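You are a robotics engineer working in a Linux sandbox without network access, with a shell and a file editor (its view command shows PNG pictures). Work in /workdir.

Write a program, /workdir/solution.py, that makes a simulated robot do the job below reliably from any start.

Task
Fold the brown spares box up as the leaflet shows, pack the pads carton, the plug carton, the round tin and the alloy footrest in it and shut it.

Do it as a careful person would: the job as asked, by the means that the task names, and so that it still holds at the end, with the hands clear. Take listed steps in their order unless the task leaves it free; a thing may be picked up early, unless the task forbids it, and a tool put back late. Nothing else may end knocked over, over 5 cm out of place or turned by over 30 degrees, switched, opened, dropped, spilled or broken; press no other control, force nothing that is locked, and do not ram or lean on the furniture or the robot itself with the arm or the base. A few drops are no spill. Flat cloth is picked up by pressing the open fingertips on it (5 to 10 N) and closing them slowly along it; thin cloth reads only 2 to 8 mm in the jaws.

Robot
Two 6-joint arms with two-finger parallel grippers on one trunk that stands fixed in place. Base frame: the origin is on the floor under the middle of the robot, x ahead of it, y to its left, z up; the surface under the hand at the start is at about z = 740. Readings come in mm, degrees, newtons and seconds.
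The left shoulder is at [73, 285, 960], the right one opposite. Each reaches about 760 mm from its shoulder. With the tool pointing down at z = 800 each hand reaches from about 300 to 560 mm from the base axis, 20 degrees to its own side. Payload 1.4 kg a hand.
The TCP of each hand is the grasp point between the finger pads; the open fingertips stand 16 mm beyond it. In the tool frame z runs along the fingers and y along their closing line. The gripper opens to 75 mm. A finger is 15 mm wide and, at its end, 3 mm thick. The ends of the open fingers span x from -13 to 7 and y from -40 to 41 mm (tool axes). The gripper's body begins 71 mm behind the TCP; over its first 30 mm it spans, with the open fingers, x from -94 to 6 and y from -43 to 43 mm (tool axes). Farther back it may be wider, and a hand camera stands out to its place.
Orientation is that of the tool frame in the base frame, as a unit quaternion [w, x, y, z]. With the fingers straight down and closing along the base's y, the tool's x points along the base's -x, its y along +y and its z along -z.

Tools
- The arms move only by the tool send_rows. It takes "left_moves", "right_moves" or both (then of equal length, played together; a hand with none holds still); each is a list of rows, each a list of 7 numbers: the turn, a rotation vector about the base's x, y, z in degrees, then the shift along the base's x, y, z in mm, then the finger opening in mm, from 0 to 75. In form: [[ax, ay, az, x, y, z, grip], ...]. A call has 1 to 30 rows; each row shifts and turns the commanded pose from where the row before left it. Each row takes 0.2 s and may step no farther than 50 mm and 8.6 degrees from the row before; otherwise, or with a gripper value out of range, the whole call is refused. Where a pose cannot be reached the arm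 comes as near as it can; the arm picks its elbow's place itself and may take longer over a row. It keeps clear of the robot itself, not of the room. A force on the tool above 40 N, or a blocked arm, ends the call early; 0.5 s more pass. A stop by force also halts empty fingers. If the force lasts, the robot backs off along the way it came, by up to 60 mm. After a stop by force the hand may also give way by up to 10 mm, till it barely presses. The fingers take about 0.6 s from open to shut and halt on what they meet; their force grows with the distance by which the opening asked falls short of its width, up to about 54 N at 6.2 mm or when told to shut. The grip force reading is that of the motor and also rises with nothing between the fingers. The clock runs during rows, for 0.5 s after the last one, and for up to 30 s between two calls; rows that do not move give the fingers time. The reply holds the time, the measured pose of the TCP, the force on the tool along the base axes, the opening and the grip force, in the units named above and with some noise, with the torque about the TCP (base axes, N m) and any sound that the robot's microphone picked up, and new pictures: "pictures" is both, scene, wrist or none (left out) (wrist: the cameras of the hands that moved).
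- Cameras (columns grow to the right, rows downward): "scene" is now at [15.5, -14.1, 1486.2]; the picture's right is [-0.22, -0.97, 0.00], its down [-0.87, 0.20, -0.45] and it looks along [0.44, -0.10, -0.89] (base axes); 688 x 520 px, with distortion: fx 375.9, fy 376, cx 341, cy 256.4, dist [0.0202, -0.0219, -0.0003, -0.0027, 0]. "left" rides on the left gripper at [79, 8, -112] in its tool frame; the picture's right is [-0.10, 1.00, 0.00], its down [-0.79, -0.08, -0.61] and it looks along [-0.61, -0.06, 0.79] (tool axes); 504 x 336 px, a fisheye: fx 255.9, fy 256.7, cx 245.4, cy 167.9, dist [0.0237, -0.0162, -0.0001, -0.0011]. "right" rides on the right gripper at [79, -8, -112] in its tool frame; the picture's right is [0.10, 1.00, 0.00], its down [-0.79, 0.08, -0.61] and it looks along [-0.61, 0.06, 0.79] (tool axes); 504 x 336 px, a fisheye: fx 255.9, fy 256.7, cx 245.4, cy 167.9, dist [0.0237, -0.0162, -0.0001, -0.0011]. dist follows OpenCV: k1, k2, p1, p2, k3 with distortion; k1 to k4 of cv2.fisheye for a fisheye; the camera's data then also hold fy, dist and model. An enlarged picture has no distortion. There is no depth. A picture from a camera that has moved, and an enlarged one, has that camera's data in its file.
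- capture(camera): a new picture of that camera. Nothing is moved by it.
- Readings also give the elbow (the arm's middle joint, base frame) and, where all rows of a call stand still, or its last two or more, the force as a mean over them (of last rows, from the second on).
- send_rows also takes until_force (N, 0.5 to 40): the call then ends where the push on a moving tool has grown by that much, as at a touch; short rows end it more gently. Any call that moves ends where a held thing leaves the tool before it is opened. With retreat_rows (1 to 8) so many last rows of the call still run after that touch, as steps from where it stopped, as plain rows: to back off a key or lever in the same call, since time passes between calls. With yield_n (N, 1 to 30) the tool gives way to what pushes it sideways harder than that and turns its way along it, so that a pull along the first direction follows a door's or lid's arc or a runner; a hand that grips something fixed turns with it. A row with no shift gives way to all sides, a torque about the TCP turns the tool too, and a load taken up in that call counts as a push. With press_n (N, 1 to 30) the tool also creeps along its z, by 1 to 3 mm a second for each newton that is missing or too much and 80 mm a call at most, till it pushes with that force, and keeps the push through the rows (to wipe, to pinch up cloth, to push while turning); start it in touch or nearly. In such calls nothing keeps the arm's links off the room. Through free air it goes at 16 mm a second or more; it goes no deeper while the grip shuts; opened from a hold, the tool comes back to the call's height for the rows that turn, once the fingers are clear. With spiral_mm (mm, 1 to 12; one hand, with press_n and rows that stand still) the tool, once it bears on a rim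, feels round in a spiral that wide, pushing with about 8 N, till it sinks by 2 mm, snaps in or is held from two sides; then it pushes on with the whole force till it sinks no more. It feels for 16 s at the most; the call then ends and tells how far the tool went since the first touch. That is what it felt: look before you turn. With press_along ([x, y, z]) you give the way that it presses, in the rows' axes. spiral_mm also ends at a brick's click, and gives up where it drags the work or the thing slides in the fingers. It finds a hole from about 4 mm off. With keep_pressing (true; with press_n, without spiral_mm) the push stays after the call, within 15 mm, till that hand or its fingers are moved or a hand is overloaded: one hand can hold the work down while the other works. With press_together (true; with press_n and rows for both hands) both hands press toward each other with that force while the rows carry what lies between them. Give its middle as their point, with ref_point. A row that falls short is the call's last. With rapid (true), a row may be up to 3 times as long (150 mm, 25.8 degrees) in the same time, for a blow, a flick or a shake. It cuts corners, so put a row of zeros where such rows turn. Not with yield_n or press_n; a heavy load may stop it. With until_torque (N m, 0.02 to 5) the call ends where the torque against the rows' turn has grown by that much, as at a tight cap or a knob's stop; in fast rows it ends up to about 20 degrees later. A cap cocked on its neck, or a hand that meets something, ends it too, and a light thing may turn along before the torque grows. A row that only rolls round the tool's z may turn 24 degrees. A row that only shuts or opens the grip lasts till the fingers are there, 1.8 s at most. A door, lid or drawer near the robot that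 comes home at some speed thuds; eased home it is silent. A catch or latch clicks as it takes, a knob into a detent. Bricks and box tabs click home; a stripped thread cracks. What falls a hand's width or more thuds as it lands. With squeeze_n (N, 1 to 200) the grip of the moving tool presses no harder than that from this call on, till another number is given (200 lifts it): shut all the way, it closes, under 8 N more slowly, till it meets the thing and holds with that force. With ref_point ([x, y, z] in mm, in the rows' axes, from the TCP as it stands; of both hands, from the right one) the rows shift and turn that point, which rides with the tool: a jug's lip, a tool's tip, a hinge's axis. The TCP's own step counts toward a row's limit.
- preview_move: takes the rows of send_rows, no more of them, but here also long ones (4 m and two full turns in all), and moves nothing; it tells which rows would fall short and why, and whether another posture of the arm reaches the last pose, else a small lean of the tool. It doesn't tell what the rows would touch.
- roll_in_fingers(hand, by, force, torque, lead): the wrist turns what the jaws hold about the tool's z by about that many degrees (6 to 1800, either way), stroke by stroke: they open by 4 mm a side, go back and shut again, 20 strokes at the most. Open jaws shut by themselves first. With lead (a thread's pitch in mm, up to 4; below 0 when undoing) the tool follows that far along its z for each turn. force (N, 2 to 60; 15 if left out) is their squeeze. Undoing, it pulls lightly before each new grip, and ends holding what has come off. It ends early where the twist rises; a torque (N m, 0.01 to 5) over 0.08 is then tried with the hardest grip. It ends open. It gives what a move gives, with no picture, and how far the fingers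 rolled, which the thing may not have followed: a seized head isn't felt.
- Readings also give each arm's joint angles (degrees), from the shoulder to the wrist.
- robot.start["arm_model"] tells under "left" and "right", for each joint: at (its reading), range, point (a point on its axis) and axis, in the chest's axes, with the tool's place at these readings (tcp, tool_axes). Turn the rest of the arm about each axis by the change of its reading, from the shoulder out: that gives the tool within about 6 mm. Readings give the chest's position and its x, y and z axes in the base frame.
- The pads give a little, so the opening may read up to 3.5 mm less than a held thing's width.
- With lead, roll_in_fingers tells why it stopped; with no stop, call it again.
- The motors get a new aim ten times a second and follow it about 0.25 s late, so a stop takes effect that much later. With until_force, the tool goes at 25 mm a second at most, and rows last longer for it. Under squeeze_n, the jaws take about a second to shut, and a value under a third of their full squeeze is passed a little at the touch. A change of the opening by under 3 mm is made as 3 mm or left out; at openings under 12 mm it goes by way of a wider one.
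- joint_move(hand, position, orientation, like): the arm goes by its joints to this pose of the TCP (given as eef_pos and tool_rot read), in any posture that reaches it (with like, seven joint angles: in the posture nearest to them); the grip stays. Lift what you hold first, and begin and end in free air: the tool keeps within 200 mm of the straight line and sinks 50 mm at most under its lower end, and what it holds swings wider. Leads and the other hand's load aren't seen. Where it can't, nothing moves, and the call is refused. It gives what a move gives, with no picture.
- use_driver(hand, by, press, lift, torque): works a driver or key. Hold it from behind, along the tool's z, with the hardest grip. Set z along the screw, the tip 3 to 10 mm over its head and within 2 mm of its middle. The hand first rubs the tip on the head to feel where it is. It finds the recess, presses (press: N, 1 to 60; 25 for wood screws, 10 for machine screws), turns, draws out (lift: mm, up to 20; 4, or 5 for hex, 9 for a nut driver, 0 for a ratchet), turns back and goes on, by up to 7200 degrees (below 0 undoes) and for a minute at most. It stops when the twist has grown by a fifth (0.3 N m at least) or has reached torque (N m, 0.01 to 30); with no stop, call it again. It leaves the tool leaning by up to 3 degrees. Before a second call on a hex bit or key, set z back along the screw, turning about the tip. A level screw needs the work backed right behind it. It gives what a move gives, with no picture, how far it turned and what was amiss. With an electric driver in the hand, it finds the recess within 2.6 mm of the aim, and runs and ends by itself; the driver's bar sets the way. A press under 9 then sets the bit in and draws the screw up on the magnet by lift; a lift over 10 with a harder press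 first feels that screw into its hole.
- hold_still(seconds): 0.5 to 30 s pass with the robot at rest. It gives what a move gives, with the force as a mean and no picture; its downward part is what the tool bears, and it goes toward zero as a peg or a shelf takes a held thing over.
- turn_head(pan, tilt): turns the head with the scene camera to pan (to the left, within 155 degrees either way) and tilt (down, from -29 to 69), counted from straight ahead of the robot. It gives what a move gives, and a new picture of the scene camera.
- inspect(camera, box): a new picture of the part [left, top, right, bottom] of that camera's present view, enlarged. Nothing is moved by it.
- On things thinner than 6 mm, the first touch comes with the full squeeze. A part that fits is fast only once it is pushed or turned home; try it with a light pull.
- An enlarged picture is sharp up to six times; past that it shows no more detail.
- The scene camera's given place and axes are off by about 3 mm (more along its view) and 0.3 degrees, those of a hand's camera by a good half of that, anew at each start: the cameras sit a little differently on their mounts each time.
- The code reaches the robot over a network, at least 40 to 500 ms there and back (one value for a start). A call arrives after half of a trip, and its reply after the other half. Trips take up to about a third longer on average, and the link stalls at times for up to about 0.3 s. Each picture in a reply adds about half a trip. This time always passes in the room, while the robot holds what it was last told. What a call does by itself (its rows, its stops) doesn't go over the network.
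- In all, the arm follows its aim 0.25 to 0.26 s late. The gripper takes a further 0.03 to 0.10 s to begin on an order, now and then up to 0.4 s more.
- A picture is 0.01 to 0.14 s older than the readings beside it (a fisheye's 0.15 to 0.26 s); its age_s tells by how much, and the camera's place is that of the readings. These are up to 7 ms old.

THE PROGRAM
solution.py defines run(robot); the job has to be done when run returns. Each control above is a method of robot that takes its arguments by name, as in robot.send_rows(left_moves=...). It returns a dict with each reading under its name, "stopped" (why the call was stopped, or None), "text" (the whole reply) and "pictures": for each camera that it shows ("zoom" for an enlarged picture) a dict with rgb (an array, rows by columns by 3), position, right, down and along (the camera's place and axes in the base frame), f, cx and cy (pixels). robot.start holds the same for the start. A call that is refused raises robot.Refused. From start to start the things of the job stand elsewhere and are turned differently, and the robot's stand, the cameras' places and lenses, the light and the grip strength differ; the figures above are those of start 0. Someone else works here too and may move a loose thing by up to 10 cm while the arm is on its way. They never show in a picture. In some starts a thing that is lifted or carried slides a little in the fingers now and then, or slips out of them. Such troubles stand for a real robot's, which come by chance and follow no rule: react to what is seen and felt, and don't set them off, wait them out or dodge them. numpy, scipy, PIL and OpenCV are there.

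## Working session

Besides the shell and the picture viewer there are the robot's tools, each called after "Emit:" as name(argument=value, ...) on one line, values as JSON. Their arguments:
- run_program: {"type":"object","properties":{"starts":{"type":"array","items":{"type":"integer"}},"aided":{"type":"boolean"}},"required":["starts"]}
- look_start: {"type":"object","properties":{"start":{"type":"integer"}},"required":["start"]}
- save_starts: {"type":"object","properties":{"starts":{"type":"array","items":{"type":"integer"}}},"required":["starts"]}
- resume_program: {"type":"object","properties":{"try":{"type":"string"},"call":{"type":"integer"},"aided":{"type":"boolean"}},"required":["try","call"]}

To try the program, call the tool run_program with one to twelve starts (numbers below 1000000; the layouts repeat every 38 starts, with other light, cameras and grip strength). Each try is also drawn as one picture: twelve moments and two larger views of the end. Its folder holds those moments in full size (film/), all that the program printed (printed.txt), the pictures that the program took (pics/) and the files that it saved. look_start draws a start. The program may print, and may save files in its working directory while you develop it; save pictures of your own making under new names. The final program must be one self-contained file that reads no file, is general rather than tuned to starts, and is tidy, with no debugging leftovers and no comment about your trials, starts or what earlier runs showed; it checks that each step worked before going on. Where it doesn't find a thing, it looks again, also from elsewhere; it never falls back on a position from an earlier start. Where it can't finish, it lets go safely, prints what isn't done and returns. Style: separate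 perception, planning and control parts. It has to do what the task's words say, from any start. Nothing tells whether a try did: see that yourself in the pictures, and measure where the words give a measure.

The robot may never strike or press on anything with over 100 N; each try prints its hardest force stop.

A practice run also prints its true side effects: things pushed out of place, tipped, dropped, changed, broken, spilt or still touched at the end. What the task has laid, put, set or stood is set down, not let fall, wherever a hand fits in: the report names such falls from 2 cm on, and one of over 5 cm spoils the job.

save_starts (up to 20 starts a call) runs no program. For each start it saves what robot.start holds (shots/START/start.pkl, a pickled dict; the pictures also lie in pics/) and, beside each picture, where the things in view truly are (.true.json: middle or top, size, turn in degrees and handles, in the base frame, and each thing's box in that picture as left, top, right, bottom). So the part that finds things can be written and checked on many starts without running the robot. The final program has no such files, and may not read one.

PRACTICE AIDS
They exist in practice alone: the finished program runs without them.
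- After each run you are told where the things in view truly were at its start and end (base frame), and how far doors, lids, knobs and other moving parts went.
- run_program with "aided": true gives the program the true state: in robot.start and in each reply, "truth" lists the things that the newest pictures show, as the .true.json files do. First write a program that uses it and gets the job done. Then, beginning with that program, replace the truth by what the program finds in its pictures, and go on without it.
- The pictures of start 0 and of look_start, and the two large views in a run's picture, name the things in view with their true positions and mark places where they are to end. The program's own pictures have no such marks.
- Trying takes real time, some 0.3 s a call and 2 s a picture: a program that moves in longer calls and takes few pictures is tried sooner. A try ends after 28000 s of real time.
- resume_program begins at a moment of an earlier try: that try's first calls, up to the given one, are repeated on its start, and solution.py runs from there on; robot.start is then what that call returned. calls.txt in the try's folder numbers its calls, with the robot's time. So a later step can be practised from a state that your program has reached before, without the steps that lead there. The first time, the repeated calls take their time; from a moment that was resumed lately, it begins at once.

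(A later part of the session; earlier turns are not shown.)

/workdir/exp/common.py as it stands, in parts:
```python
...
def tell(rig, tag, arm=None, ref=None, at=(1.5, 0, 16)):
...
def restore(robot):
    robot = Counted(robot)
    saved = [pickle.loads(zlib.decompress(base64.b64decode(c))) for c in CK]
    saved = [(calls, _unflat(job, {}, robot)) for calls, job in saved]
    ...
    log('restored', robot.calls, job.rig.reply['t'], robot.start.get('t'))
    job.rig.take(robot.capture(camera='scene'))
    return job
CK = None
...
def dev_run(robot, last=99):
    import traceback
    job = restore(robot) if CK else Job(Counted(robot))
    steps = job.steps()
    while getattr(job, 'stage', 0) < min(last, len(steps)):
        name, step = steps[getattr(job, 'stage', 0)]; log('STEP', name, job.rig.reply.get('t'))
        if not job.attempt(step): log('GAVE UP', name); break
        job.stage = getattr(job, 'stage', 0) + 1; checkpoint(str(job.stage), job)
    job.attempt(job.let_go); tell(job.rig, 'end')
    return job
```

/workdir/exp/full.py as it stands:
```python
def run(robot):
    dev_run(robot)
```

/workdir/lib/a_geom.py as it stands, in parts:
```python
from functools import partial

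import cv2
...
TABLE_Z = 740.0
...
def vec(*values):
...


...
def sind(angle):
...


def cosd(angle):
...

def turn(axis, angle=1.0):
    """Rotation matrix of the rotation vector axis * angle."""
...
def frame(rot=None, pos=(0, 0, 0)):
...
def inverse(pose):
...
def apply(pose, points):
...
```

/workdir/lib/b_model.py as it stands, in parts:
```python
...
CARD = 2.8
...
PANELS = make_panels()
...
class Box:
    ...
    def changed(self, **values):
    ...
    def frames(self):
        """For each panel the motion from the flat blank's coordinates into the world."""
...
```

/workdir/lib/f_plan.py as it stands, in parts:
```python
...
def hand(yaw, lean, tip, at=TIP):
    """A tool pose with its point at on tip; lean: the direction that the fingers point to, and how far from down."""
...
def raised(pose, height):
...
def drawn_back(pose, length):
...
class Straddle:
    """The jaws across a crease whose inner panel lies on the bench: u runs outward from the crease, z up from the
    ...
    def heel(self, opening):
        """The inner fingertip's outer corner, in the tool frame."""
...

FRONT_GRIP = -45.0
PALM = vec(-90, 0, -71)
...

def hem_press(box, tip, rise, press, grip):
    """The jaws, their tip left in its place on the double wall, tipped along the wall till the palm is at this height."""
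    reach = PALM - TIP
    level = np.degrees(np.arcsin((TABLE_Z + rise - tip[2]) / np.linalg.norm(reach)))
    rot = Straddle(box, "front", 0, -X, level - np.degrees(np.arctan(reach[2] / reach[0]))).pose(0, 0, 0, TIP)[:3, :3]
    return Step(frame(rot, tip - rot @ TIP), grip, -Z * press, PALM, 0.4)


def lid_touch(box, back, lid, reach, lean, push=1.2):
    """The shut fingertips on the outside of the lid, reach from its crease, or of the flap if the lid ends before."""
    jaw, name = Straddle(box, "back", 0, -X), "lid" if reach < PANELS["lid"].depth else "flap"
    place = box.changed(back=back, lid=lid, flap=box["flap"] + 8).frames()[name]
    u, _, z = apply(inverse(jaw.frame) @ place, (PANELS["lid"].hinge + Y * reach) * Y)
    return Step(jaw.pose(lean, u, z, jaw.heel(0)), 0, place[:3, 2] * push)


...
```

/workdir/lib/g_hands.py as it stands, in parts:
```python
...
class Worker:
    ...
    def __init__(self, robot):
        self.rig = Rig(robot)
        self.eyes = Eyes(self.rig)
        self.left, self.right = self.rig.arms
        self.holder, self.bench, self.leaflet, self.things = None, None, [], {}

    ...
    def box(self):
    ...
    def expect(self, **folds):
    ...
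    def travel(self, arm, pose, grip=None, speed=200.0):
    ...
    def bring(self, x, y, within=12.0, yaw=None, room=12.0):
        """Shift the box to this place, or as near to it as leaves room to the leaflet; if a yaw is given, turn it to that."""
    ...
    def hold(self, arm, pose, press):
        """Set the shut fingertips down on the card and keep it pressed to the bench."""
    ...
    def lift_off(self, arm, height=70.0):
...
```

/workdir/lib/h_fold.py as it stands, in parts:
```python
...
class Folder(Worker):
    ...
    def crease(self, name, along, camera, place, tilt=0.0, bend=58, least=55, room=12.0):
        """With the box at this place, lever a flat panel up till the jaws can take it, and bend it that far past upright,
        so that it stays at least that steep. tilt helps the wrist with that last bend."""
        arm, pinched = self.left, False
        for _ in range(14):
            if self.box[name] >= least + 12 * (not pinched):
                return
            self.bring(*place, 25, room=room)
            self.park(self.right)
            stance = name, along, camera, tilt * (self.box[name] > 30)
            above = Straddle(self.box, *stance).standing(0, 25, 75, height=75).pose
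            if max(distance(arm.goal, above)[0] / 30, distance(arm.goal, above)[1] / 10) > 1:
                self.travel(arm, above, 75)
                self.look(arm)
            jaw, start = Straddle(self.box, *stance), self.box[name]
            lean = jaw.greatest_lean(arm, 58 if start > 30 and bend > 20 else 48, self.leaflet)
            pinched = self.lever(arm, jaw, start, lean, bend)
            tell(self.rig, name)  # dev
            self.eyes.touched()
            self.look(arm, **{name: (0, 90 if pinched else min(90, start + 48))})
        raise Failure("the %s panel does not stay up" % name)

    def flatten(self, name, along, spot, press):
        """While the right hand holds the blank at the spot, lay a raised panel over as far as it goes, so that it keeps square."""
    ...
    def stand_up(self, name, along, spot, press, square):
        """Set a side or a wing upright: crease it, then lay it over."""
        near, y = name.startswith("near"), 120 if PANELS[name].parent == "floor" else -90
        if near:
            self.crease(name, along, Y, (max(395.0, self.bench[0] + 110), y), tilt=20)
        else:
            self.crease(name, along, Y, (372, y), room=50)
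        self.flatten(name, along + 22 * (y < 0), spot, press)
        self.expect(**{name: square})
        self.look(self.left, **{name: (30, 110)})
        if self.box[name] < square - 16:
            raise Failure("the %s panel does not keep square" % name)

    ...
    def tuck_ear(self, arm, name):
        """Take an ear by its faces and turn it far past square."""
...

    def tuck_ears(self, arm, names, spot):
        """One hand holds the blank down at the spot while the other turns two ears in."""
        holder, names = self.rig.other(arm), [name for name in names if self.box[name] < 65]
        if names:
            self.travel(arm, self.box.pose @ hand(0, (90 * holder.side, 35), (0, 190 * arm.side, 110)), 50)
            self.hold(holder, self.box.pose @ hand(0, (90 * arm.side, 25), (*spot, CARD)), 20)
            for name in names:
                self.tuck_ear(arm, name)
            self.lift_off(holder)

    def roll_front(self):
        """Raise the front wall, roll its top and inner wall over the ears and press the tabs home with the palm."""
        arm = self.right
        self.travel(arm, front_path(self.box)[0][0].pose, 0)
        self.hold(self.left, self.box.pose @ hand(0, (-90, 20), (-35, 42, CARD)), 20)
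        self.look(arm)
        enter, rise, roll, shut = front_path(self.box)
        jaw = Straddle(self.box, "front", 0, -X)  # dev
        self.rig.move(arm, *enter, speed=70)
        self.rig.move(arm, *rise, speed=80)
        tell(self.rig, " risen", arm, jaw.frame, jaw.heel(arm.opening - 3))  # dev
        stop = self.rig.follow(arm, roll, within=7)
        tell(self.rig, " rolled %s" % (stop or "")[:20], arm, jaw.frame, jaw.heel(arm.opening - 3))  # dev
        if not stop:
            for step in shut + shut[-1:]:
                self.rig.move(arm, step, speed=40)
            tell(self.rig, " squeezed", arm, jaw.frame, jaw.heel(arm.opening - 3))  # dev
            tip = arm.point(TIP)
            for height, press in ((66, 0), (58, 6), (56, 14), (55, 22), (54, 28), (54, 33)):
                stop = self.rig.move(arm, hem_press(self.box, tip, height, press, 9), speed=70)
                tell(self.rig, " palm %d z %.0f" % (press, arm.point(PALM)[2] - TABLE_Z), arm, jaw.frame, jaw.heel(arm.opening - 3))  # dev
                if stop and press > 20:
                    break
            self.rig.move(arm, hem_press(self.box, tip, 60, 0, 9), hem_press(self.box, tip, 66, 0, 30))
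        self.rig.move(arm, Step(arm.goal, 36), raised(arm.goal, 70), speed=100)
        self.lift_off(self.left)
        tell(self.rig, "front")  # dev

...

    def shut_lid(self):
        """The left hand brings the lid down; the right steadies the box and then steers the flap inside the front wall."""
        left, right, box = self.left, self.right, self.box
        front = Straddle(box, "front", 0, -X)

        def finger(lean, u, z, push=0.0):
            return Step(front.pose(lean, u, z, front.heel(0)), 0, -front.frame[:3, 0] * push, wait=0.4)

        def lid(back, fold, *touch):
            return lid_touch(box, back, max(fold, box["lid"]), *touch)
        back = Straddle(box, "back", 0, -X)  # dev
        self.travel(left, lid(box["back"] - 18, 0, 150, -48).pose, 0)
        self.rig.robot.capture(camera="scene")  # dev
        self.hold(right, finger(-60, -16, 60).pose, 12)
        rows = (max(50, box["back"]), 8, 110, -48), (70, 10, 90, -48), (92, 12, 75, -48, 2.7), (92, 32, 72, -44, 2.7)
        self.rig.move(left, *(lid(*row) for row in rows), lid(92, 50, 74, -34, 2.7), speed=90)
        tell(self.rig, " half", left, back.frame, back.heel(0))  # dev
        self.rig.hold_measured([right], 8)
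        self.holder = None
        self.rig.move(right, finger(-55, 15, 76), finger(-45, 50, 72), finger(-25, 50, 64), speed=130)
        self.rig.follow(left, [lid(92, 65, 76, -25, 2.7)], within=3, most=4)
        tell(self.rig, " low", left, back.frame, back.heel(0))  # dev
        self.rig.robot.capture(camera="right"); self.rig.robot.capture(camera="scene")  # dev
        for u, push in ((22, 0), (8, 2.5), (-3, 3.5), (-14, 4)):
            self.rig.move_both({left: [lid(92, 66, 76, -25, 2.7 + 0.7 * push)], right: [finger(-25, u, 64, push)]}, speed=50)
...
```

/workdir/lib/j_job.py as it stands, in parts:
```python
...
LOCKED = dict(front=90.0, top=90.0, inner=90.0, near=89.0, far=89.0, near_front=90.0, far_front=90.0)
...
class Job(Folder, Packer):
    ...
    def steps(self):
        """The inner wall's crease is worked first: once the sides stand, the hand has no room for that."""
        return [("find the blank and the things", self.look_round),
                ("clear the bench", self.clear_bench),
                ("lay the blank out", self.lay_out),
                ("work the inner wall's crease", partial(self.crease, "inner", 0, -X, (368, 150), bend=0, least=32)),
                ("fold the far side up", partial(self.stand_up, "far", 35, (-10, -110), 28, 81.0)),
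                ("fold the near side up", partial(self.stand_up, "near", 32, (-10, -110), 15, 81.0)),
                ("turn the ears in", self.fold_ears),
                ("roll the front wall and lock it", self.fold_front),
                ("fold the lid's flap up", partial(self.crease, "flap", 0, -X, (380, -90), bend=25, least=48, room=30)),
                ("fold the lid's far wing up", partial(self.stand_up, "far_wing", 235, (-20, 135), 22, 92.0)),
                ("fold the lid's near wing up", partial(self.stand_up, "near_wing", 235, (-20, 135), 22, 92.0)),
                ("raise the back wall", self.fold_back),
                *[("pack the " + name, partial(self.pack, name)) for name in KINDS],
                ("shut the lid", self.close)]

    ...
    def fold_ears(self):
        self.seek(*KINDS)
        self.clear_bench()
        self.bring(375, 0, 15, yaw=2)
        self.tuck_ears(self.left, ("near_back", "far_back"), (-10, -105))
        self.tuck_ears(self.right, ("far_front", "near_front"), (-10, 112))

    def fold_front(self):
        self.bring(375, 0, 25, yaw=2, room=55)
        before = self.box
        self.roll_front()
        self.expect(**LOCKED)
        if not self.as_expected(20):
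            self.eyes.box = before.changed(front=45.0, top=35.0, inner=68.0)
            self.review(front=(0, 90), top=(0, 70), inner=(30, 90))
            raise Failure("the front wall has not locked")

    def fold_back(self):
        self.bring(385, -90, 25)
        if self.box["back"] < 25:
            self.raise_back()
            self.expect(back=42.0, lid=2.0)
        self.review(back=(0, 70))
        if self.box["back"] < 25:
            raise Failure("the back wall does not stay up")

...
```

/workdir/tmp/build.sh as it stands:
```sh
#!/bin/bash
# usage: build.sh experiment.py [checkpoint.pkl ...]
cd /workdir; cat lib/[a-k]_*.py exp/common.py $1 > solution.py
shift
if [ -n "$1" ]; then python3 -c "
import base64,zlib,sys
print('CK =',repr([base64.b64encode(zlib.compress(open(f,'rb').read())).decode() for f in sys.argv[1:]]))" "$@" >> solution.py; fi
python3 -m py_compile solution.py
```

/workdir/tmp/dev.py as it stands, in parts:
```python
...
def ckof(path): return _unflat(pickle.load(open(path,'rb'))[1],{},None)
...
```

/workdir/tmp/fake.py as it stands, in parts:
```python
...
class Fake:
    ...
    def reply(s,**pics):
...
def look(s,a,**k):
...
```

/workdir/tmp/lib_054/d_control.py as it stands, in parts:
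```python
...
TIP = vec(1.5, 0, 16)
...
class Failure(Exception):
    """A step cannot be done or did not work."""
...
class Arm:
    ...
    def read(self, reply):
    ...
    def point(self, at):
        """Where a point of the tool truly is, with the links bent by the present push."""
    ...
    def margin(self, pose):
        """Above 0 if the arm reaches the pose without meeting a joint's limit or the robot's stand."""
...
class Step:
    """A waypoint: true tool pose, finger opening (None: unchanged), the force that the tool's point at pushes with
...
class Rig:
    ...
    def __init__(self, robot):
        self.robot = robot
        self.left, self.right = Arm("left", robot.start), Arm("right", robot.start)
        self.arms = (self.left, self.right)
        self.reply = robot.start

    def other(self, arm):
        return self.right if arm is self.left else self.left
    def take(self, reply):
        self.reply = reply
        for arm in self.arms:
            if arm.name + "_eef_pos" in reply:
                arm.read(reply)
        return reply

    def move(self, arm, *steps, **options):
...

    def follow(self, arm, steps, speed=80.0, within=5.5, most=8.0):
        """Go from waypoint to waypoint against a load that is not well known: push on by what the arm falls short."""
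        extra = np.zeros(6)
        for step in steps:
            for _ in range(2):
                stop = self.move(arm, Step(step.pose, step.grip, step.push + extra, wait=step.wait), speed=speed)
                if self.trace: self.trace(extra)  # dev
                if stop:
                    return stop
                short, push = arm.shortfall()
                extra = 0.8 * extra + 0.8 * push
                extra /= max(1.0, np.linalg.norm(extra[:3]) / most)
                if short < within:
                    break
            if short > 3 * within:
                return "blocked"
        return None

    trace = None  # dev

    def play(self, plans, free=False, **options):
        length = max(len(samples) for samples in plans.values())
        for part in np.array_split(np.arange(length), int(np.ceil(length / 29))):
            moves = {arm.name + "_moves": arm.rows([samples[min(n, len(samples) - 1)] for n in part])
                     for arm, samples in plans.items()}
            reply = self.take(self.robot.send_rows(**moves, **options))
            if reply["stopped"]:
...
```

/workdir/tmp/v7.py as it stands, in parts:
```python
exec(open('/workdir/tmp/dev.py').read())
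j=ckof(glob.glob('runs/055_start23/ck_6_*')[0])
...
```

```bash
cd /workdir; cp -r lib tmp/lib_055; python3 - <<'E'
import re
def sub(f,a,b,n=1):
    s=open(f).read(); assert s.count(a)>=1,(f,a); open(f,'w').write(s.replace(a,b) if n==0 else s.replace(a,b,n))
# control
sub('lib/d_control.py','''        self.reply = robot.start

''','''        self.reply, self.heard = robot.start, ""

''')
sub('lib/d_control.py','''        self.reply = reply
        for arm''','''        self.reply = reply
        self.heard += "".join(line for line in reply.get("text", "").splitlines() if line.startswith("heard"))
        for arm''')
sub('lib/d_control.py','''    def follow(self, arm, steps, speed=80.0, within=5.5, most=8.0):''','''    def insist(self, arm, step, **options):
        """Card that shifts in the jaws stops a call: go on to the waypoint all the same."""
        for _ in range(3):
            stop = self.move(arm, step, **options)
            if "left the tool" not in (stop or ""):
                return stop
        return None

    def follow(self, arm, steps, speed=80.0, within=5.5, most=8.0):''')
sub('lib/d_control.py','''stop = self.move(arm, Step(step.pose, step.grip, step.push + extra, wait=step.wait), speed=speed)
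                if self.trace: self.trace(extra)  # dev''','''stop = self.insist(arm, Step(step.pose, step.grip, step.push + extra, wait=step.wait), speed=speed)
                tell(self, "  follow %s" % extra[:3].round(), arm, self.ref)  # dev''')
sub('lib/d_control.py','    trace = None  # dev','    ref = None  # dev')
# plan
s=open('lib/f_plan.py').read()
a=s.index('FRONT_GRIP = -45.0'); b=s.index('def hem_press')
s=s[:a]+'''def ear_fold(box, name):
    """The open jaws come down astride the side behind its back ear, sweep the ear round and shut on both."""
    jaw = Straddle(box, PANELS[name].parent, 0, Y, 20)
    wall = 32 * cosd(box[PANELS[name].parent])

    def step(y, u, z, opening, sweep=0.0):
        pose = frame(pos=box.pose[:3, 1] * y) @ jaw.pose(0, wall + u, z, jaw.tip)
        return Step(pose, opening, -box.pose[:3, 1] * sweep)
    return (step(116, -7, 80, 44), step(116, -7, 31, 44), step(85, -7, 31, 44, 1), step(62, -7, 31, 44, 2),
            step(52, -4, 31, 26, 1), step(52, -1, 31, 0))


FRONT_GRIP = -45.0
PALM = vec(-90, 0, -71)


def front_path(box):
    """Four lists of waypoints: the fingers go under the front strip; they raise the wall; the outer finger backs the
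    wall while the inner one rolls the strip over the ears and down; the jaws shut on the double wall."""
    jaw = Straddle(box, "front", FRONT_GRIP, -X)

    def step(u, z, lean, opening, inward, down):
        pose = jaw.pose(lean, u, z, jaw.heel(max(opening, 9 * (u < 0)) - 3))
        return Step(pose, opening, -jaw.frame[:3, 0] * inward - Z * down, jaw.heel(opening), 0.4)

    def on_inner(front, top, inner, reach):
        place = box.changed(front=front, top=top, inner=inner).frames()["inner"]
        return apply(inverse(jaw.frame) @ place, PANELS["inner"].hinge * Y - Y * reach)[::2]
    bend = box["inner"] + 8
    # the inner fingertip's place; lean and opening; the push inward and down
    enter = (125, 70, -48, 0, 0, 0), (125, 14, -48, 0, 0, 0), (95, 7, -48, 0, 0, 0), (72, 6, -48, 0, 0, 0)
    rise = ((62, 8, -48, 0, 3, -1), (57, 18, -48, 0, 3, -3), (50, 32, -48, 0, 3, -3), (39, 45, -48, 0, 3, -2),
            (28, 53, -48, 0, 3, 0), (*on_inner(62, 3, bend, 12), -48, 0, 3, 0))
    roll = ((*on_inner(68, 4, bend + 2, 24), -50, 36, 3, 1), (*on_inner(82, 7, bend + 10, 26), -42, 38, 4, 3),
            (*on_inner(90, 15, 70, 28), -32, 36, 4, 6), (*on_inner(90, 28, 72, 30), -20, 36, 2.5, 9),
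            (*on_inner(90, 40, 75, 32), -8, 36, 1, 13), (*on_inner(90, 52, 78, 34), -2, 33, 0, 15),
            (*on_inner(90, 62, 78, 36), 0, 29, 0, 15))
    shut = (-21, 26, 0, 20, 0, 13), (-11, 22, 0, 9, 0, 8)
    if box["top"] + box["inner"] > 92:
        # the strip is already bent to a hook: the outer finger raises the wall while the inner one passes over it
        enter = (40, 130, -48, 66, 0, 0), (10, 78, -48, 66, 0, 0)
        rise = [(36 * cosd(front) - 42, 36 * sind(front) + 50, -48, 66, 5, 0) for front in (55, 70, 88)]
        roll = roll[3:]
    return [[step(*row) for row in rows] for rows in (enter, rise, roll, shut)]


'''+s[b:]
s=s.replace('def hem_press(box, tip, rise, press, grip):','def hem_press(box, tip, rise, press, grip=None):')
s=s.replace('''def lid_touch(''','''def flap_grip(box, back, lid):
    """The jaws on the faces of the lid's flap."""
    jaw, place = Straddle(box, "back", 0, -X), box.changed(back=back, lid=lid).frames()["flap"]
    u, _, z = apply(inverse(jaw.frame) @ place, PANELS["flap"].hinge + Y * 22)
    return jaw.pose(back + lid + box["flap"] - 90, u, z, TIP)


def lid_touch(''')
open('lib/f_plan.py','w').write(s)
# fold
s=open('lib/h_fold.py').read()
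s=s.replace('self.bring(*place, 25, room=room)','self.bring(*place, 22, room=room)').replace('(max(395.0, self.bench[0] + 110), y)','(max(400.0, self.bench[0] + 110), y)')
s=s.replace('''        self.flatten(name, along + 22 * (y < 0), spot, press)
        self.expect(**{name: square})
        self.look(self.left, **{name: (30, 110)})
''','''        self.flatten(name, along + 22 * (y < 0), spot, press)
        self.expect(**{name: square})
        self.travel(self.left, Straddle(self.box, name, along + 10, Y).pose(0, -88, 92, TIP))
        self.look(self.left, **{name: (40, square + 10)})
''')
s=s.replace('''    def tuck_ears(self''','''    def flatten_ear(self, arm, name):
        """Press a back ear flat on its side, so that it keeps square: the back wall would jam on one that stands out."""
        steps = ear_fold(self.box, name)
        self.travel(arm, steps[0].pose, steps[0].grip)
        self.rig.move(arm, *steps[1:-1], speed=70)
        tell(self.rig, " swept " + name, arm, self.box.pose)  # dev
        self.rig.move(arm, steps[-1], Step(steps[-1].pose, wait=1.2), squeeze_n=18)
        tell(self.rig, " flat " + name, arm, self.box.pose)  # dev
        flat = arm.opening < 9
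        self.rig.move(arm, Step(steps[-2].pose, 30, wait=0.6), raised(steps[-2].pose, 50), speed=100, squeeze_n=200)
        tell(self.rig, " left " + name)  # dev
        if not flat:
            raise Failure("the %s ear has not gone flat" % name)
        self.expect(**{name: 92.0})

    def tuck_ears(self''')
s=s.replace('''        holder, names = self.rig.other(arm), [name for name in names if self.box[name] < 65]
''','''        holder, names = self.rig.other(arm), [name for name in names if name not in self.done]
''')
s=s.replace('''                self.tuck_ear(arm, name)
            self.lift_off(holder)''','''                if self.box[name] < 60:
                    self.tuck_ear(arm, name)
                if name.endswith("back"):
                    self.flatten_ear(arm, name)
                self.done.add(name)
            self.lift_off(holder)''')
a=s.index('    def roll_front'); b=s.index('    def shut_lid')
s=s[:a]+'''    def roll_over(self, arm, steps):
        """Roll the strip down over the ears; where it jams on them, ease off and go again. Returns whether it is down."""
        for n in range(3):
            self.rig.follow(arm, steps[min(n, 1):], within=7)
            tell(self.rig, " rolled z %.0f" % (arm.point(TIP)[2] - TABLE_Z), arm, self.rig.ref)  # dev
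            if arm.point(TIP)[2] < TABLE_Z + 47:
                return True
            self.rig.move(arm, steps[2], Step(steps[1].pose, steps[1].grip, wait=0.6), speed=80)
        return False

    def lock(self, arm):
        """With the double wall in the jaws, bear on it with the palm, and vary the squeeze till the tabs find their slots."""
        tip, self.rig.heard = arm.point(TIP), ""
        self.rig.insist(arm, Step(arm.goal, 0, arm.push), squeeze_n=9)
        for height, press, squeeze in ((66, 0, 9), (58, 6, 9), (56, 14, 9), (55, 21, 9),
                                       *[(54, 26, squeeze) for squeeze in (9, 16, 30, 4, 22, 2, 45, 6)]):
            self.rig.insist(arm, hem_press(self.box, tip, height, press), speed=70, squeeze_n=squeeze)
            tell(self.rig, " palm %d/%d z %.0f" % (press, squeeze, arm.point(PALM)[2] - TABLE_Z), arm, self.rig.ref)  # dev
            if "click" in self.rig.heard:
                break
        self.rig.insist(arm, hem_press(self.box, tip, 62, 0))
        self.rig.move(arm, hem_press(self.box, tip, 66, 0, 30), squeeze_n=200)

    def roll_front(self):
        """Raise the front wall, roll its top and inner wall over the ears and press the tabs in."""
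        arm = self.right
        self.travel(arm, front_path(self.box)[0][0].pose, 0)
        self.hold(self.left, self.box.pose @ hand(0, (-90, 20), (-35, 42, CARD)), 20)
        self.look(arm)
        enter, rise, roll, shut = front_path(self.box)
        self.rig.ref = Straddle(self.box, "front", 0, -X).frame  # dev
        self.rig.move(arm, *enter, speed=70)
        self.rig.move(arm, *rise, speed=80)
        tell(self.rig, " risen", arm, self.rig.ref)  # dev
        if self.roll_over(arm, roll):
            for step in shut + shut[-1:]:
                self.rig.insist(arm, step, speed=40)
            tell(self.rig, " squeezed", arm, self.rig.ref)  # dev
            if arm.opening < 15:
                self.lock(arm)
        self.rig.move(arm, Step(arm.goal, 36), raised(arm.goal, 70), speed=100)
        self.lift_off(self.left)
        tell(self.rig, "front")  # dev

    def press_home(self):
        """Press the double wall's top down from above, so that the tabs go in all the way."""
        arm = self.right
        self.travel(arm, self.box.pose @ hand(90, (0, 0), (0, -83, 95)), 30)
        self.look(arm)
        top = self.box.pose @ hand(90, (0, 0), (0, -83, 56))
        self.rig.move(arm, raised(top, 25), raised(top, 6), speed=70, free=True)
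        for press in (4, 20, 33):
            self.rig.move(arm, Step(top, push=-Z * press, wait=0.4), speed=50)
            tell(self.rig, " hem %d" % press, arm, self.box.pose)  # dev
            if arm.point(TIP)[2] < TABLE_Z + 45:
                break
        self.rig.move(arm, top, raised(top, 45), speed=100)
        tell(self.rig, "hem")  # dev

    def lift_lid(self):
        """Take the lid by its flap and bend the back wall's crease so far that a hand fits under the lid."""
        arm = self.left

        def grip(back, bend=0):
            return flap_grip(self.box, back, self.box["lid"] + bend)
        self.travel(arm, drawn_back(grip(self.box["back"]), 55), 40)
        self.look(arm, flap=(30, 75))
        start = self.box["back"]
        self.rig.move(arm, drawn_back(grip(start), 40), grip(start), speed=80, free=True)
        self.rig.move(arm, Step(grip(start), 0, wait=0.8))
        tell(self.rig, " got flap", arm, self.box.pose)  # dev
        if arm.opening > 1:
            lift = [Step(grip(back, min(9, back / 2)), push=Z * 1.5) for back in range(8, 49, 8) if back > start]
            self.rig.move(arm, *lift, speed=110)
            tell(self.rig, " lifted", arm, self.box.pose)  # dev
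            self.rig.move(arm, grip(36, 4), grip(24), speed=110)
        self.rig.move(arm, Step(arm.goal, 40, wait=0.6), drawn_back(arm.goal, 55), speed=110)
        tell(self.rig, " let go")  # dev

    def push_lid(self, *rows):
        """Waypoints for the shut fingers that go under the raised lid and then follow it: folds, reach, lean and push."""
        low = max(4.0, self.box["back"] - 14)
        first = frame(pos=self.box.pose[:3, 1] * 75) @ lid_touch(self.box, low, 0, 150, -55).pose
        self.travel(self.left, first, 0)
        return [lid_touch(self.box, back, max(lid, self.box["lid"]), *touch) for back, lid, *touch in
                ((low, 0, 150, -55), *(row for row in rows if row[0] > low + 10))]

    def raise_back(self):
        """Stand the back wall upright, and let it down again as far as it springs."""
        arm = self.left
        self.hold(self.right, self.box.pose @ hand(0, (90, 25), (-20, -20, CARD)), 15)
        if self.box["back"] < 14:
            self.lift_lid()
            self.expect(back=20.0)
            self.look(arm, back=(0, 40))
        if self.box["back"] > 10:
            path = self.push_lid((30, 6, 135, -55), (50, 8, 115, -50), (70, 9, 105, -48, 2), (93, 12, 100, -48, 2))
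            self.rig.move(arm, *path, speed=110)
            tell(self.rig, " upright", arm)  # dev
            self.rig.move(arm, *(lid_touch(self.box, back, 0, reach, -50, 0) for back, reach in ((70, 105), (48, 115), (30, 140))),
                          speed=130)
            self.rig.move(arm, frame(pos=self.box.pose[:3, 1] * 70) @ arm.goal)
            self.expect(back=44.0)
        self.lift_off(self.right)
        tell(self.rig, "back")  # dev

'''+s[b:]
s=s.replace('''        self.travel(left, lid(box["back"] - 18, 0, 150, -48).pose, 0)
''','''        path = self.push_lid((50, 8, 110, -48), (70, 10, 90, -48), (92, 12, 75, -48, 2.7), (92, 32, 72, -44, 2.7),
                             (92, 50, 74, -34, 2.7))
''').replace('''        rows = (max(50, box["back"]), 8, 110, -48), (70, 10, 90, -48), (92, 12, 75, -48, 2.7), (92, 32, 72, -44, 2.7)
        self.rig.move(left, *(lid(*row) for row in rows), lid(92, 50, 74, -34, 2.7), speed=90)
''','''        self.rig.move(left, *path, speed=90)
''').replace('''        back = Straddle(box, "back", 0, -X)  # dev
''','''        back = Straddle(box, "back", 0, -X); self.rig.ref = box.pose  # dev
''')
open('lib/h_fold.py','w').write(s)
sub('lib/g_hands.py','self.holder, self.bench, self.leaflet, self.things = None, None, [], {}','self.holder, self.bench, self.leaflet, self.things, self.done = None, None, [], {}, set()')
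sub('lib/j_job.py','''            raise Failure("the front wall has not locked")
''','''            raise Failure("the front wall has not locked")
        self.press_home()
''')
sub('lib/j_job.py','''        self.bring(375, 0, 25, yaw=2, room=55)
        before = self.box
        self.roll_front()
        self.expect(**LOCKED)
''','''        before = self.box
        if before["top"] < 75:
            self.bring(375, 0, 25, yaw=2, room=55)
            before = self.box
            self.roll_front()
        self.expect(**LOCKED)
''')
sub('lib/j_job.py','''            self.raise_back()
            self.expect(back=42.0, lid=2.0)
''','''            self.raise_back()
''')
sub('lib/j_job.py','(-20, 135), 22, 92.0','(-25, 138), 22, 94.0',0)
E
sed -n 1,200p tmp/fake.py
```

```text
"""dry run of solution.py against an ideal robot: catches plain bugs, reach failures and collisions between the arms"""
import sys,pickle,os,numpy as np,cv2,json,time
sys.path.insert(0,'/workdir/tmp')
N=int(sys.argv[1]); os.makedirs(f'/tmp/dry{N}',exist_ok=True); os.chdir(f'/tmp/dry{N}')
exec(compile(open('/workdir/solution.py').read(),'solution.py','exec'))
class Fake:
    class Refused(Exception): pass
    def __init__(s,n):
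        s.start=pickle.load(open(f'/workdir/shots/{n}/start.pkl','rb'))
        T={t['name']:t for c in ('left','right','scene') for t in json.load(open(f'/workdir/shots/{n}/pics/000_{c}.true.json'))['things']}
        t=T['brown spares box']; s.box=Box(*t['centre'][:2],t['yaw']); s.t=0; s.calls=0; s.pics=0
        s.things={k:Thing(KINDS[k],*T[k]['centre'][:2],T[k]['yaw']) if k in T else Thing(KINDS[k],300,-420,90) for k in KINDS}
        s.pose={h:read_pose(s.start,h) for h in ('left','right')}; s.open={h:75. for h in s.pose}
        s.mount={h:inverse(s.pose[h])@View(s.start['pictures'][h]).given for h in s.pose}
        s.scene=dict(s.start['pictures']['scene']); s.held=None; s.job=None; s.warned={}
    def reply(s,**pics):
        r=dict(t=round(s.t,1),stopped=None,text='',pictures=pics); s.calls+=1; s.pics+=len(pics)
        for h,T in s.pose.items():
            x,y,z,w=Rotation.from_matrix(T[:3,:3]).as_quat()
            r.update({h+'_eef_pos':T[:3,3].tolist(),h+'_tool_rot':[w,x,y,z],h+'_opening':s.open[h],h+'_ft_force':[0,0,0],h+'_finger_force':5,h+'_joint angles':[0]*7})
        return r
    def cam(s,camera):
        if camera=='scene': return s.scene
        T=s.pose[camera]@s.mount[camera]
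        return dict(s.start['pictures'][camera],position=T[:3,3],right=T[:3,0],down=T[:3,1],along=T[:3,2])
    def capture(s,camera): s.t+=.5; return s.reply(**{camera:s.cam(camera)})
    def turn_head(s,pan,tilt): return s.capture('scene')
    def inspect(s,camera,box): s.t+=.5; return s.reply(zoom=s.cam(camera))
    def warn(s,what,d):
        f=sys._getframe(); names=[]
        while f: names.append(f.f_code.co_name); f=f.f_back
        key=what,'<'.join([n for n in names if n not in ('warn','send_rows','g','play','move','move_both','check','attempt','dev_run','run','<module>','<lambda>')][:3])
        s.warned[key]=min(d,s.warned.get(key,99))
    def check(s,h):
        j=s.job; H={a.name:a.hulls(s.pose[a.name],s.open[a.name]) for a in j.rig.arms}
        d=clearance(H['left'],H['right'],15.)
        if d<15: s.warn('arms',d)
        d=clearance(H[h],j.leaflet,10.)
        if d<10:
            k=int(np.argmin([clearance([x],j.leaflet,10.) for x in H[h]])); s.warn('leaflet %s part %d boxx %d %s'%(h,k,j.box['x'],'nearup' if j.box['far']>50 and (j.box['near']<60 or 50<j.box['far_wing'] and j.box['near_wing']<60) else ''),d)
        d=clearance(H[h][2:],[t.hull() for k,t in s.things.items() if k!=s.held],6.)
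        if d<6: s.warn('things',d)
        if j.box:
            for n in PANELS:
                d=clearance(H[h][2:],j.box.slabs([n]),4.)
                if d<4: s.warn(n,d)
        d=min(x[:,2].min() for x in H[h][2:])-740
        if d<8: s.warn('bench',d)
    def send_rows(s,left_moves=None,right_moves=None,**k):
        s.sq=k.get('squeeze_n',getattr(s,'sq',200)); n=len(left_moves or right_moves); assert n<=30
        for i in range(n):
          for h,rows in (('left',left_moves),('right',right_moves)):
            if not rows: continue
            r=rows[i]; assert np.linalg.norm(r[:3])<=8.6 and np.linalg.norm(r[3:6])<=50 and 0<=r[6]<=75,r
            s.pose[h]=frame(turn(r[:3])@s.pose[h][:3,:3],s.pose[h][:3,3]+r[3:6]); s.open[h]=max(r[6],2 if s.t>0 and any(f=='tuck_ear' for f in (sys._getframe(k).f_code.co_name for k in range(2,10))) else 0)+(20 if h=='left' and s.sq<20 and 0<r[6]<55 and s.calls%3==0 else 0)
            if h=='right':
                for key,t in s.things.items():
                    w=t.kind.size[1]; d=s.pose[h][:3,3]-t.place
                    if s.held is None and s.sq==18 and r[6]<w and np.linalg.norm(d[:2])<40 and d[2]<30: s.held=key; s.rel=inverse(s.pose[h])@t.pose
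                    if s.held==key:
                        P=s.pose[h]@s.rel; s.things[key]=Thing(t.kind,*P[:2,3],np.degrees(np.arctan2(P[1,0],P[0,0]))); s.things[key].place[2]=P[2,3]
                        if r[6]>w: s.held=None
                        else: s.open[h]=w
                    elif r[6]<1 and d[2]<30 and clearance(hull:=[apply(s.pose[h],p) for p in hand_parts(0)[:2]],[t.hull()],1.)<.5: t.place[:2]+=r[3:5]
            if CHECK and i%2==0: s.check(h)
        s.t+=.2*n+.8; return s.reply()
    def joint_move(s,hand,position,orientation,like=None):
        w,x,y,z=orientation; s.pose[hand]=frame(Rotation.from_quat([x,y,z,w]).as_matrix(),position); s.t+=1.5; return s.reply()
    def hold_still(s,seconds): s.t+=seconds; return s.reply()
CHECK=len(sys.argv)>2
f=Fake(N)
def look(s,a,**k):
    s.box=s.box.changed(**{n:min(hi,dict(inner=46,flap=58).get(n,max(72,s.box[n]))) for n,(lo,hi) in k.items()}); f.t+=.5; f.pics+=1; return True
def level_on(s,box): s.box=f.box; return True
def find(s,view,kind,xr,yr,others):
    t=f.things[kind.name]; return Thing(kind,*t.place[:2],t.yaw,CARD*s.box.holds(t.place))
Eyes.look=look; Eyes.review=lambda s,**k: True; Eyes.level_on=level_on; Eyes.find=find
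seen=lambda *a: None; overhang=lambda *a: 0.; find_box=lambda *a: (f.box,1.)
BENCH={11:(303,-395),24:(247,-401),18:(215,-403),17:(247,-450),26:(247,-450),33:(247,-450),35:(247,-450)}
find_bench=lambda v: BENCH.get(N,(215,-450))
STOCK=pickle.load(open('/workdir/tmp/stock.pkl','rb'))
find_leaflet=lambda v: STOCK[N][0] if N in STOCK else [apply(frame(pos=({28:532,12:608}.get(N,690),30,740)),LEAFLET)]
init=Worker.__init__
def init2(s,r): init(s,r); f.job=s
Worker.__init__=init2
FRICTION_LAG[:]=0; STIFFNESS[:]=1e5; WRIST_DELAY[:]=0; PoseError.TYPICAL[:]=0
t0=time.time(); run(f); print(N,'dry run ended: t',round(f.t),'calls',f.calls,'pics',f.pics,'cpu',round(time.time()-t0),'stage',getattr(f.job,'stage',0), 'leaflet',f.job.leaflet and f.job.leaflet[0][:2,:2].round().tolist())
for k,d in f.warned.items():
  if k[0] not in PANELS and k[0]!='bench': print('  near',k,round(d,1))
```

```bash
cd /workdir; sed -i "s/any(f=='tuck_ear' for/any(f in ('tuck_ear','lift_lid') for/; s/dict(inner=46,flap=58)/dict(inner=46,flap=58,back=s.box['back'])/" tmp/fake.py; tmp/build.sh exp/full.py; for n in 0 28; do (python3 tmp/fake.py $n c 2>&1 | tail -20) & done; wait; grep -c . /tmp/dry0/log.txt; grep TROUBLE /tmp/dry0/log.txt /tmp/dry28/log.txt
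```

```text
Trouble: the left arm cannot reach [385. 104. 951.]
Trouble: the left arm cannot reach [385. 104. 951.]
Trouble: the left arm cannot reach [385. 104. 951.]
28 dry run ended: t 915 calls 373 pics 67 cpu 28 stage 11 leaflet [[521.0, -50.0], [543.0, 370.0]]
  near ('things', 'roll_front<fold_front') 3.1
  near ('arms', 'insist<follow<roll_over') 12.1
  near ('arms', 'insist<roll_front<fold_front') 14.4
  near ('arms', 'travel<stand_up') 0.0
Trouble: the left arm cannot reach [365. 104. 951.]
Trouble: the left arm cannot reach [365. 104. 951.]
Trouble: the left arm cannot reach [365. 104. 951.]
0 dry run ended: t 861 calls 348 pics 61 cpu 30 stage 11 leaflet [[658.0, -33.0], [614.0, 385.0]]
  near ('things', 'roll_front<fold_front') 1.1
  near ('arms', 'insist<follow<roll_over') 14.1
  near ('arms', 'travel<stand_up') 0.0
168
/tmp/dry0/log.txt:TROUBLE the left arm cannot reach [365. 104. 951.]
/tmp/dry0/log.txt:TROUBLE the left arm cannot reach [365. 104. 951.]
/tmp/dry0/log.txt:TROUBLE the left arm cannot reach [365. 104. 951.]
/tmp/dry28/log.txt:TROUBLE the left arm cannot reach [385. 104. 951.]
/tmp/dry28/log.txt:TROUBLE the left arm cannot reach [385. 104. 951.]
/tmp/dry28/log.txt:TROUBLE the left arm cannot reach [385. 104. 951.]
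```

```bash
cd /workdir; python3 - <<'E'
def sub(f,a,b,n=1):
    s=open(f).read(); assert s.count(a)>=1,(f,a); open(f,'w').write(s.replace(a,b) if n==0 else s.replace(a,b,n))
sub('lib/h_fold.py','name, along + 10, Y).pose(0, -88, 92, TIP)','name, along + 45, Y).pose(0, -88, 92, TIP)')
sub('lib/h_fold.py','''            self.rig.move(arm, *lift, speed=110)
''','''            self.rig.move(arm, *takewhile(lambda step: arm.margin(step.pose) > 2, lift), speed=110)
''')
sub('lib/h_fold.py','self.rig.move(arm, grip(36, 4), grip(24), speed=110)','self.rig.move(arm, grip(30, 4), grip(21), speed=110)')
sub('lib/a_geom.py','from functools import partial','from functools import partial\nfrom itertools import takewhile')
sub('lib/j_job.py','self.bring(375, 0, 15, yaw=2)','self.bring(375, 14, 15, yaw=2)')
sub('lib/j_job.py','self.bring(375, 0, 25, yaw=2, room=55)','self.bring(372, 22, 20, yaw=2, room=55)')
E
cat > tmp/v8.py <<'E'
exec(open('/workdir/tmp/dev.py').read())
j=ckof(glob.glob('runs/055_start34/ck_11_*')[0])
for x in (365,385):
  b=j.box.changed(x=x,y=-90,flap=58)
  print(x,[(k,round(j.left.margin(flap_grip(b,k,min(9,k/2))))) for k in range(0,57,8)])
  for t in (10,20):
    print(' tilt',t,[(k,round(j.left.margin(flap_grip(b,k,min(9,k/2))@frame(turn(Y,-t))))) for k in range(0,57,8)], [(k,round(j.left.margin(flap_grip(b,k,min(9,k/2))@frame(turn(Y,t))))) for k in range(0,57,8)])
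E
python3 tmp/v8.py; tmp/build.sh exp/full.py; for n in 0 28; do (python3 tmp/fake.py $n c 2>&1 | tail -20) & done; wait
```

```text
365 [(0, 51), (8, 47), (16, 37), (24, 28), (32, 18), (40, 6), (48, -8), (56, -34)]
 tilt 10 [(0, 42), (8, 42), (16, 41), (24, 40), (32, 30), (40, 18), (48, 4), (56, -14)] [(0, 38), (8, 33), (16, 25), (24, 16), (32, 6), (40, -5), (48, -22), (56, -38)]
 tilt 20 [(0, 34), (8, 34), (16, 33), (24, 41), (32, 42), (40, 30), (48, 17), (56, 1)] [(0, 23), (8, 19), (16, 12), (24, 4), (32, -6), (40, -19), (48, -38), (56, -43)]
385 [(0, 50), (8, 44), (16, 35), (24, 26), (32, 16), (40, 4), (48, -12), (56, -32)]
 tilt 10 [(0, 52), (8, 52), (16, 49), (24, 39), (32, 29), (40, 17), (48, 3), (56, -18)] [(0, 34), (8, 30), (16, 22), (24, 13), (32, 3), (40, -10), (48, -32), (56, -37)]
 tilt 20 [(0, 44), (8, 44), (16, 43), (24, 42), (32, 41), (40, 30), (48, 16), (56, -1)] [(0, 19), (8, 15), (16, 8), (24, 0), (32, -11), (40, -29), (48, -37), (56, -42)]
0 dry run ended: t 975 calls 403 pics 81 cpu 38 stage 17 leaflet [[658.0, -33.0], [614.0, 385.0]]
  near ('things', 'roll_front<fold_front') 2.1
  near ('arms', 'travel<stand_up') 14.7
28 dry run ended: t 1031 calls 428 pics 87 cpu 39 stage 17 leaflet [[521.0, -50.0], [543.0, 370.0]]
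  near ('things', 'roll_front<fold_front') 3.7
```

```bash
cd /workdir; python3 - <<'E'
def sub(f,a,b,n=1):
    s=open(f).read(); assert s.count(a)>=1,(f,a); open(f,'w').write(s.replace(a,b) if n==0 else s.replace(a,b,n))
sub('lib/f_plan.py','jaw, place = Straddle(box, "back", 0, -X), box.changed(back=back','jaw, place = Straddle(box, "back", 0, -X, 18), box.changed(back=back')
sub('exp/common.py','job = restore(robot) if CK else','job = restore(robot) if CK and robot.start.get("t", 0) > 1 else')
E
tmp/build.sh exp/full.py; for n in 11 12; do (python3 tmp/fake.py $n c 2>&1 | tail -20) & done; wait
```

```text
12 dry run ended: t 976 calls 400 pics 81 cpu 38 stage 17 leaflet [[557.0, 72.0], [659.0, 480.0]]
  near ('things', 'roll_front<fold_front') 2.1
  near ('arms', 'insist<follow<roll_over') 14.3
  near ('arms', 'travel<stand_up') 13.8
11 dry run ended: t 1030 calls 422 pics 86 cpu 47 stage 17 leaflet [[760.0, 55.0], [904.0, 449.0]]
  near ('things', 'roll_front<fold_front') 2.1
  near ('arms', 'travel<stand_up') 14.7
```

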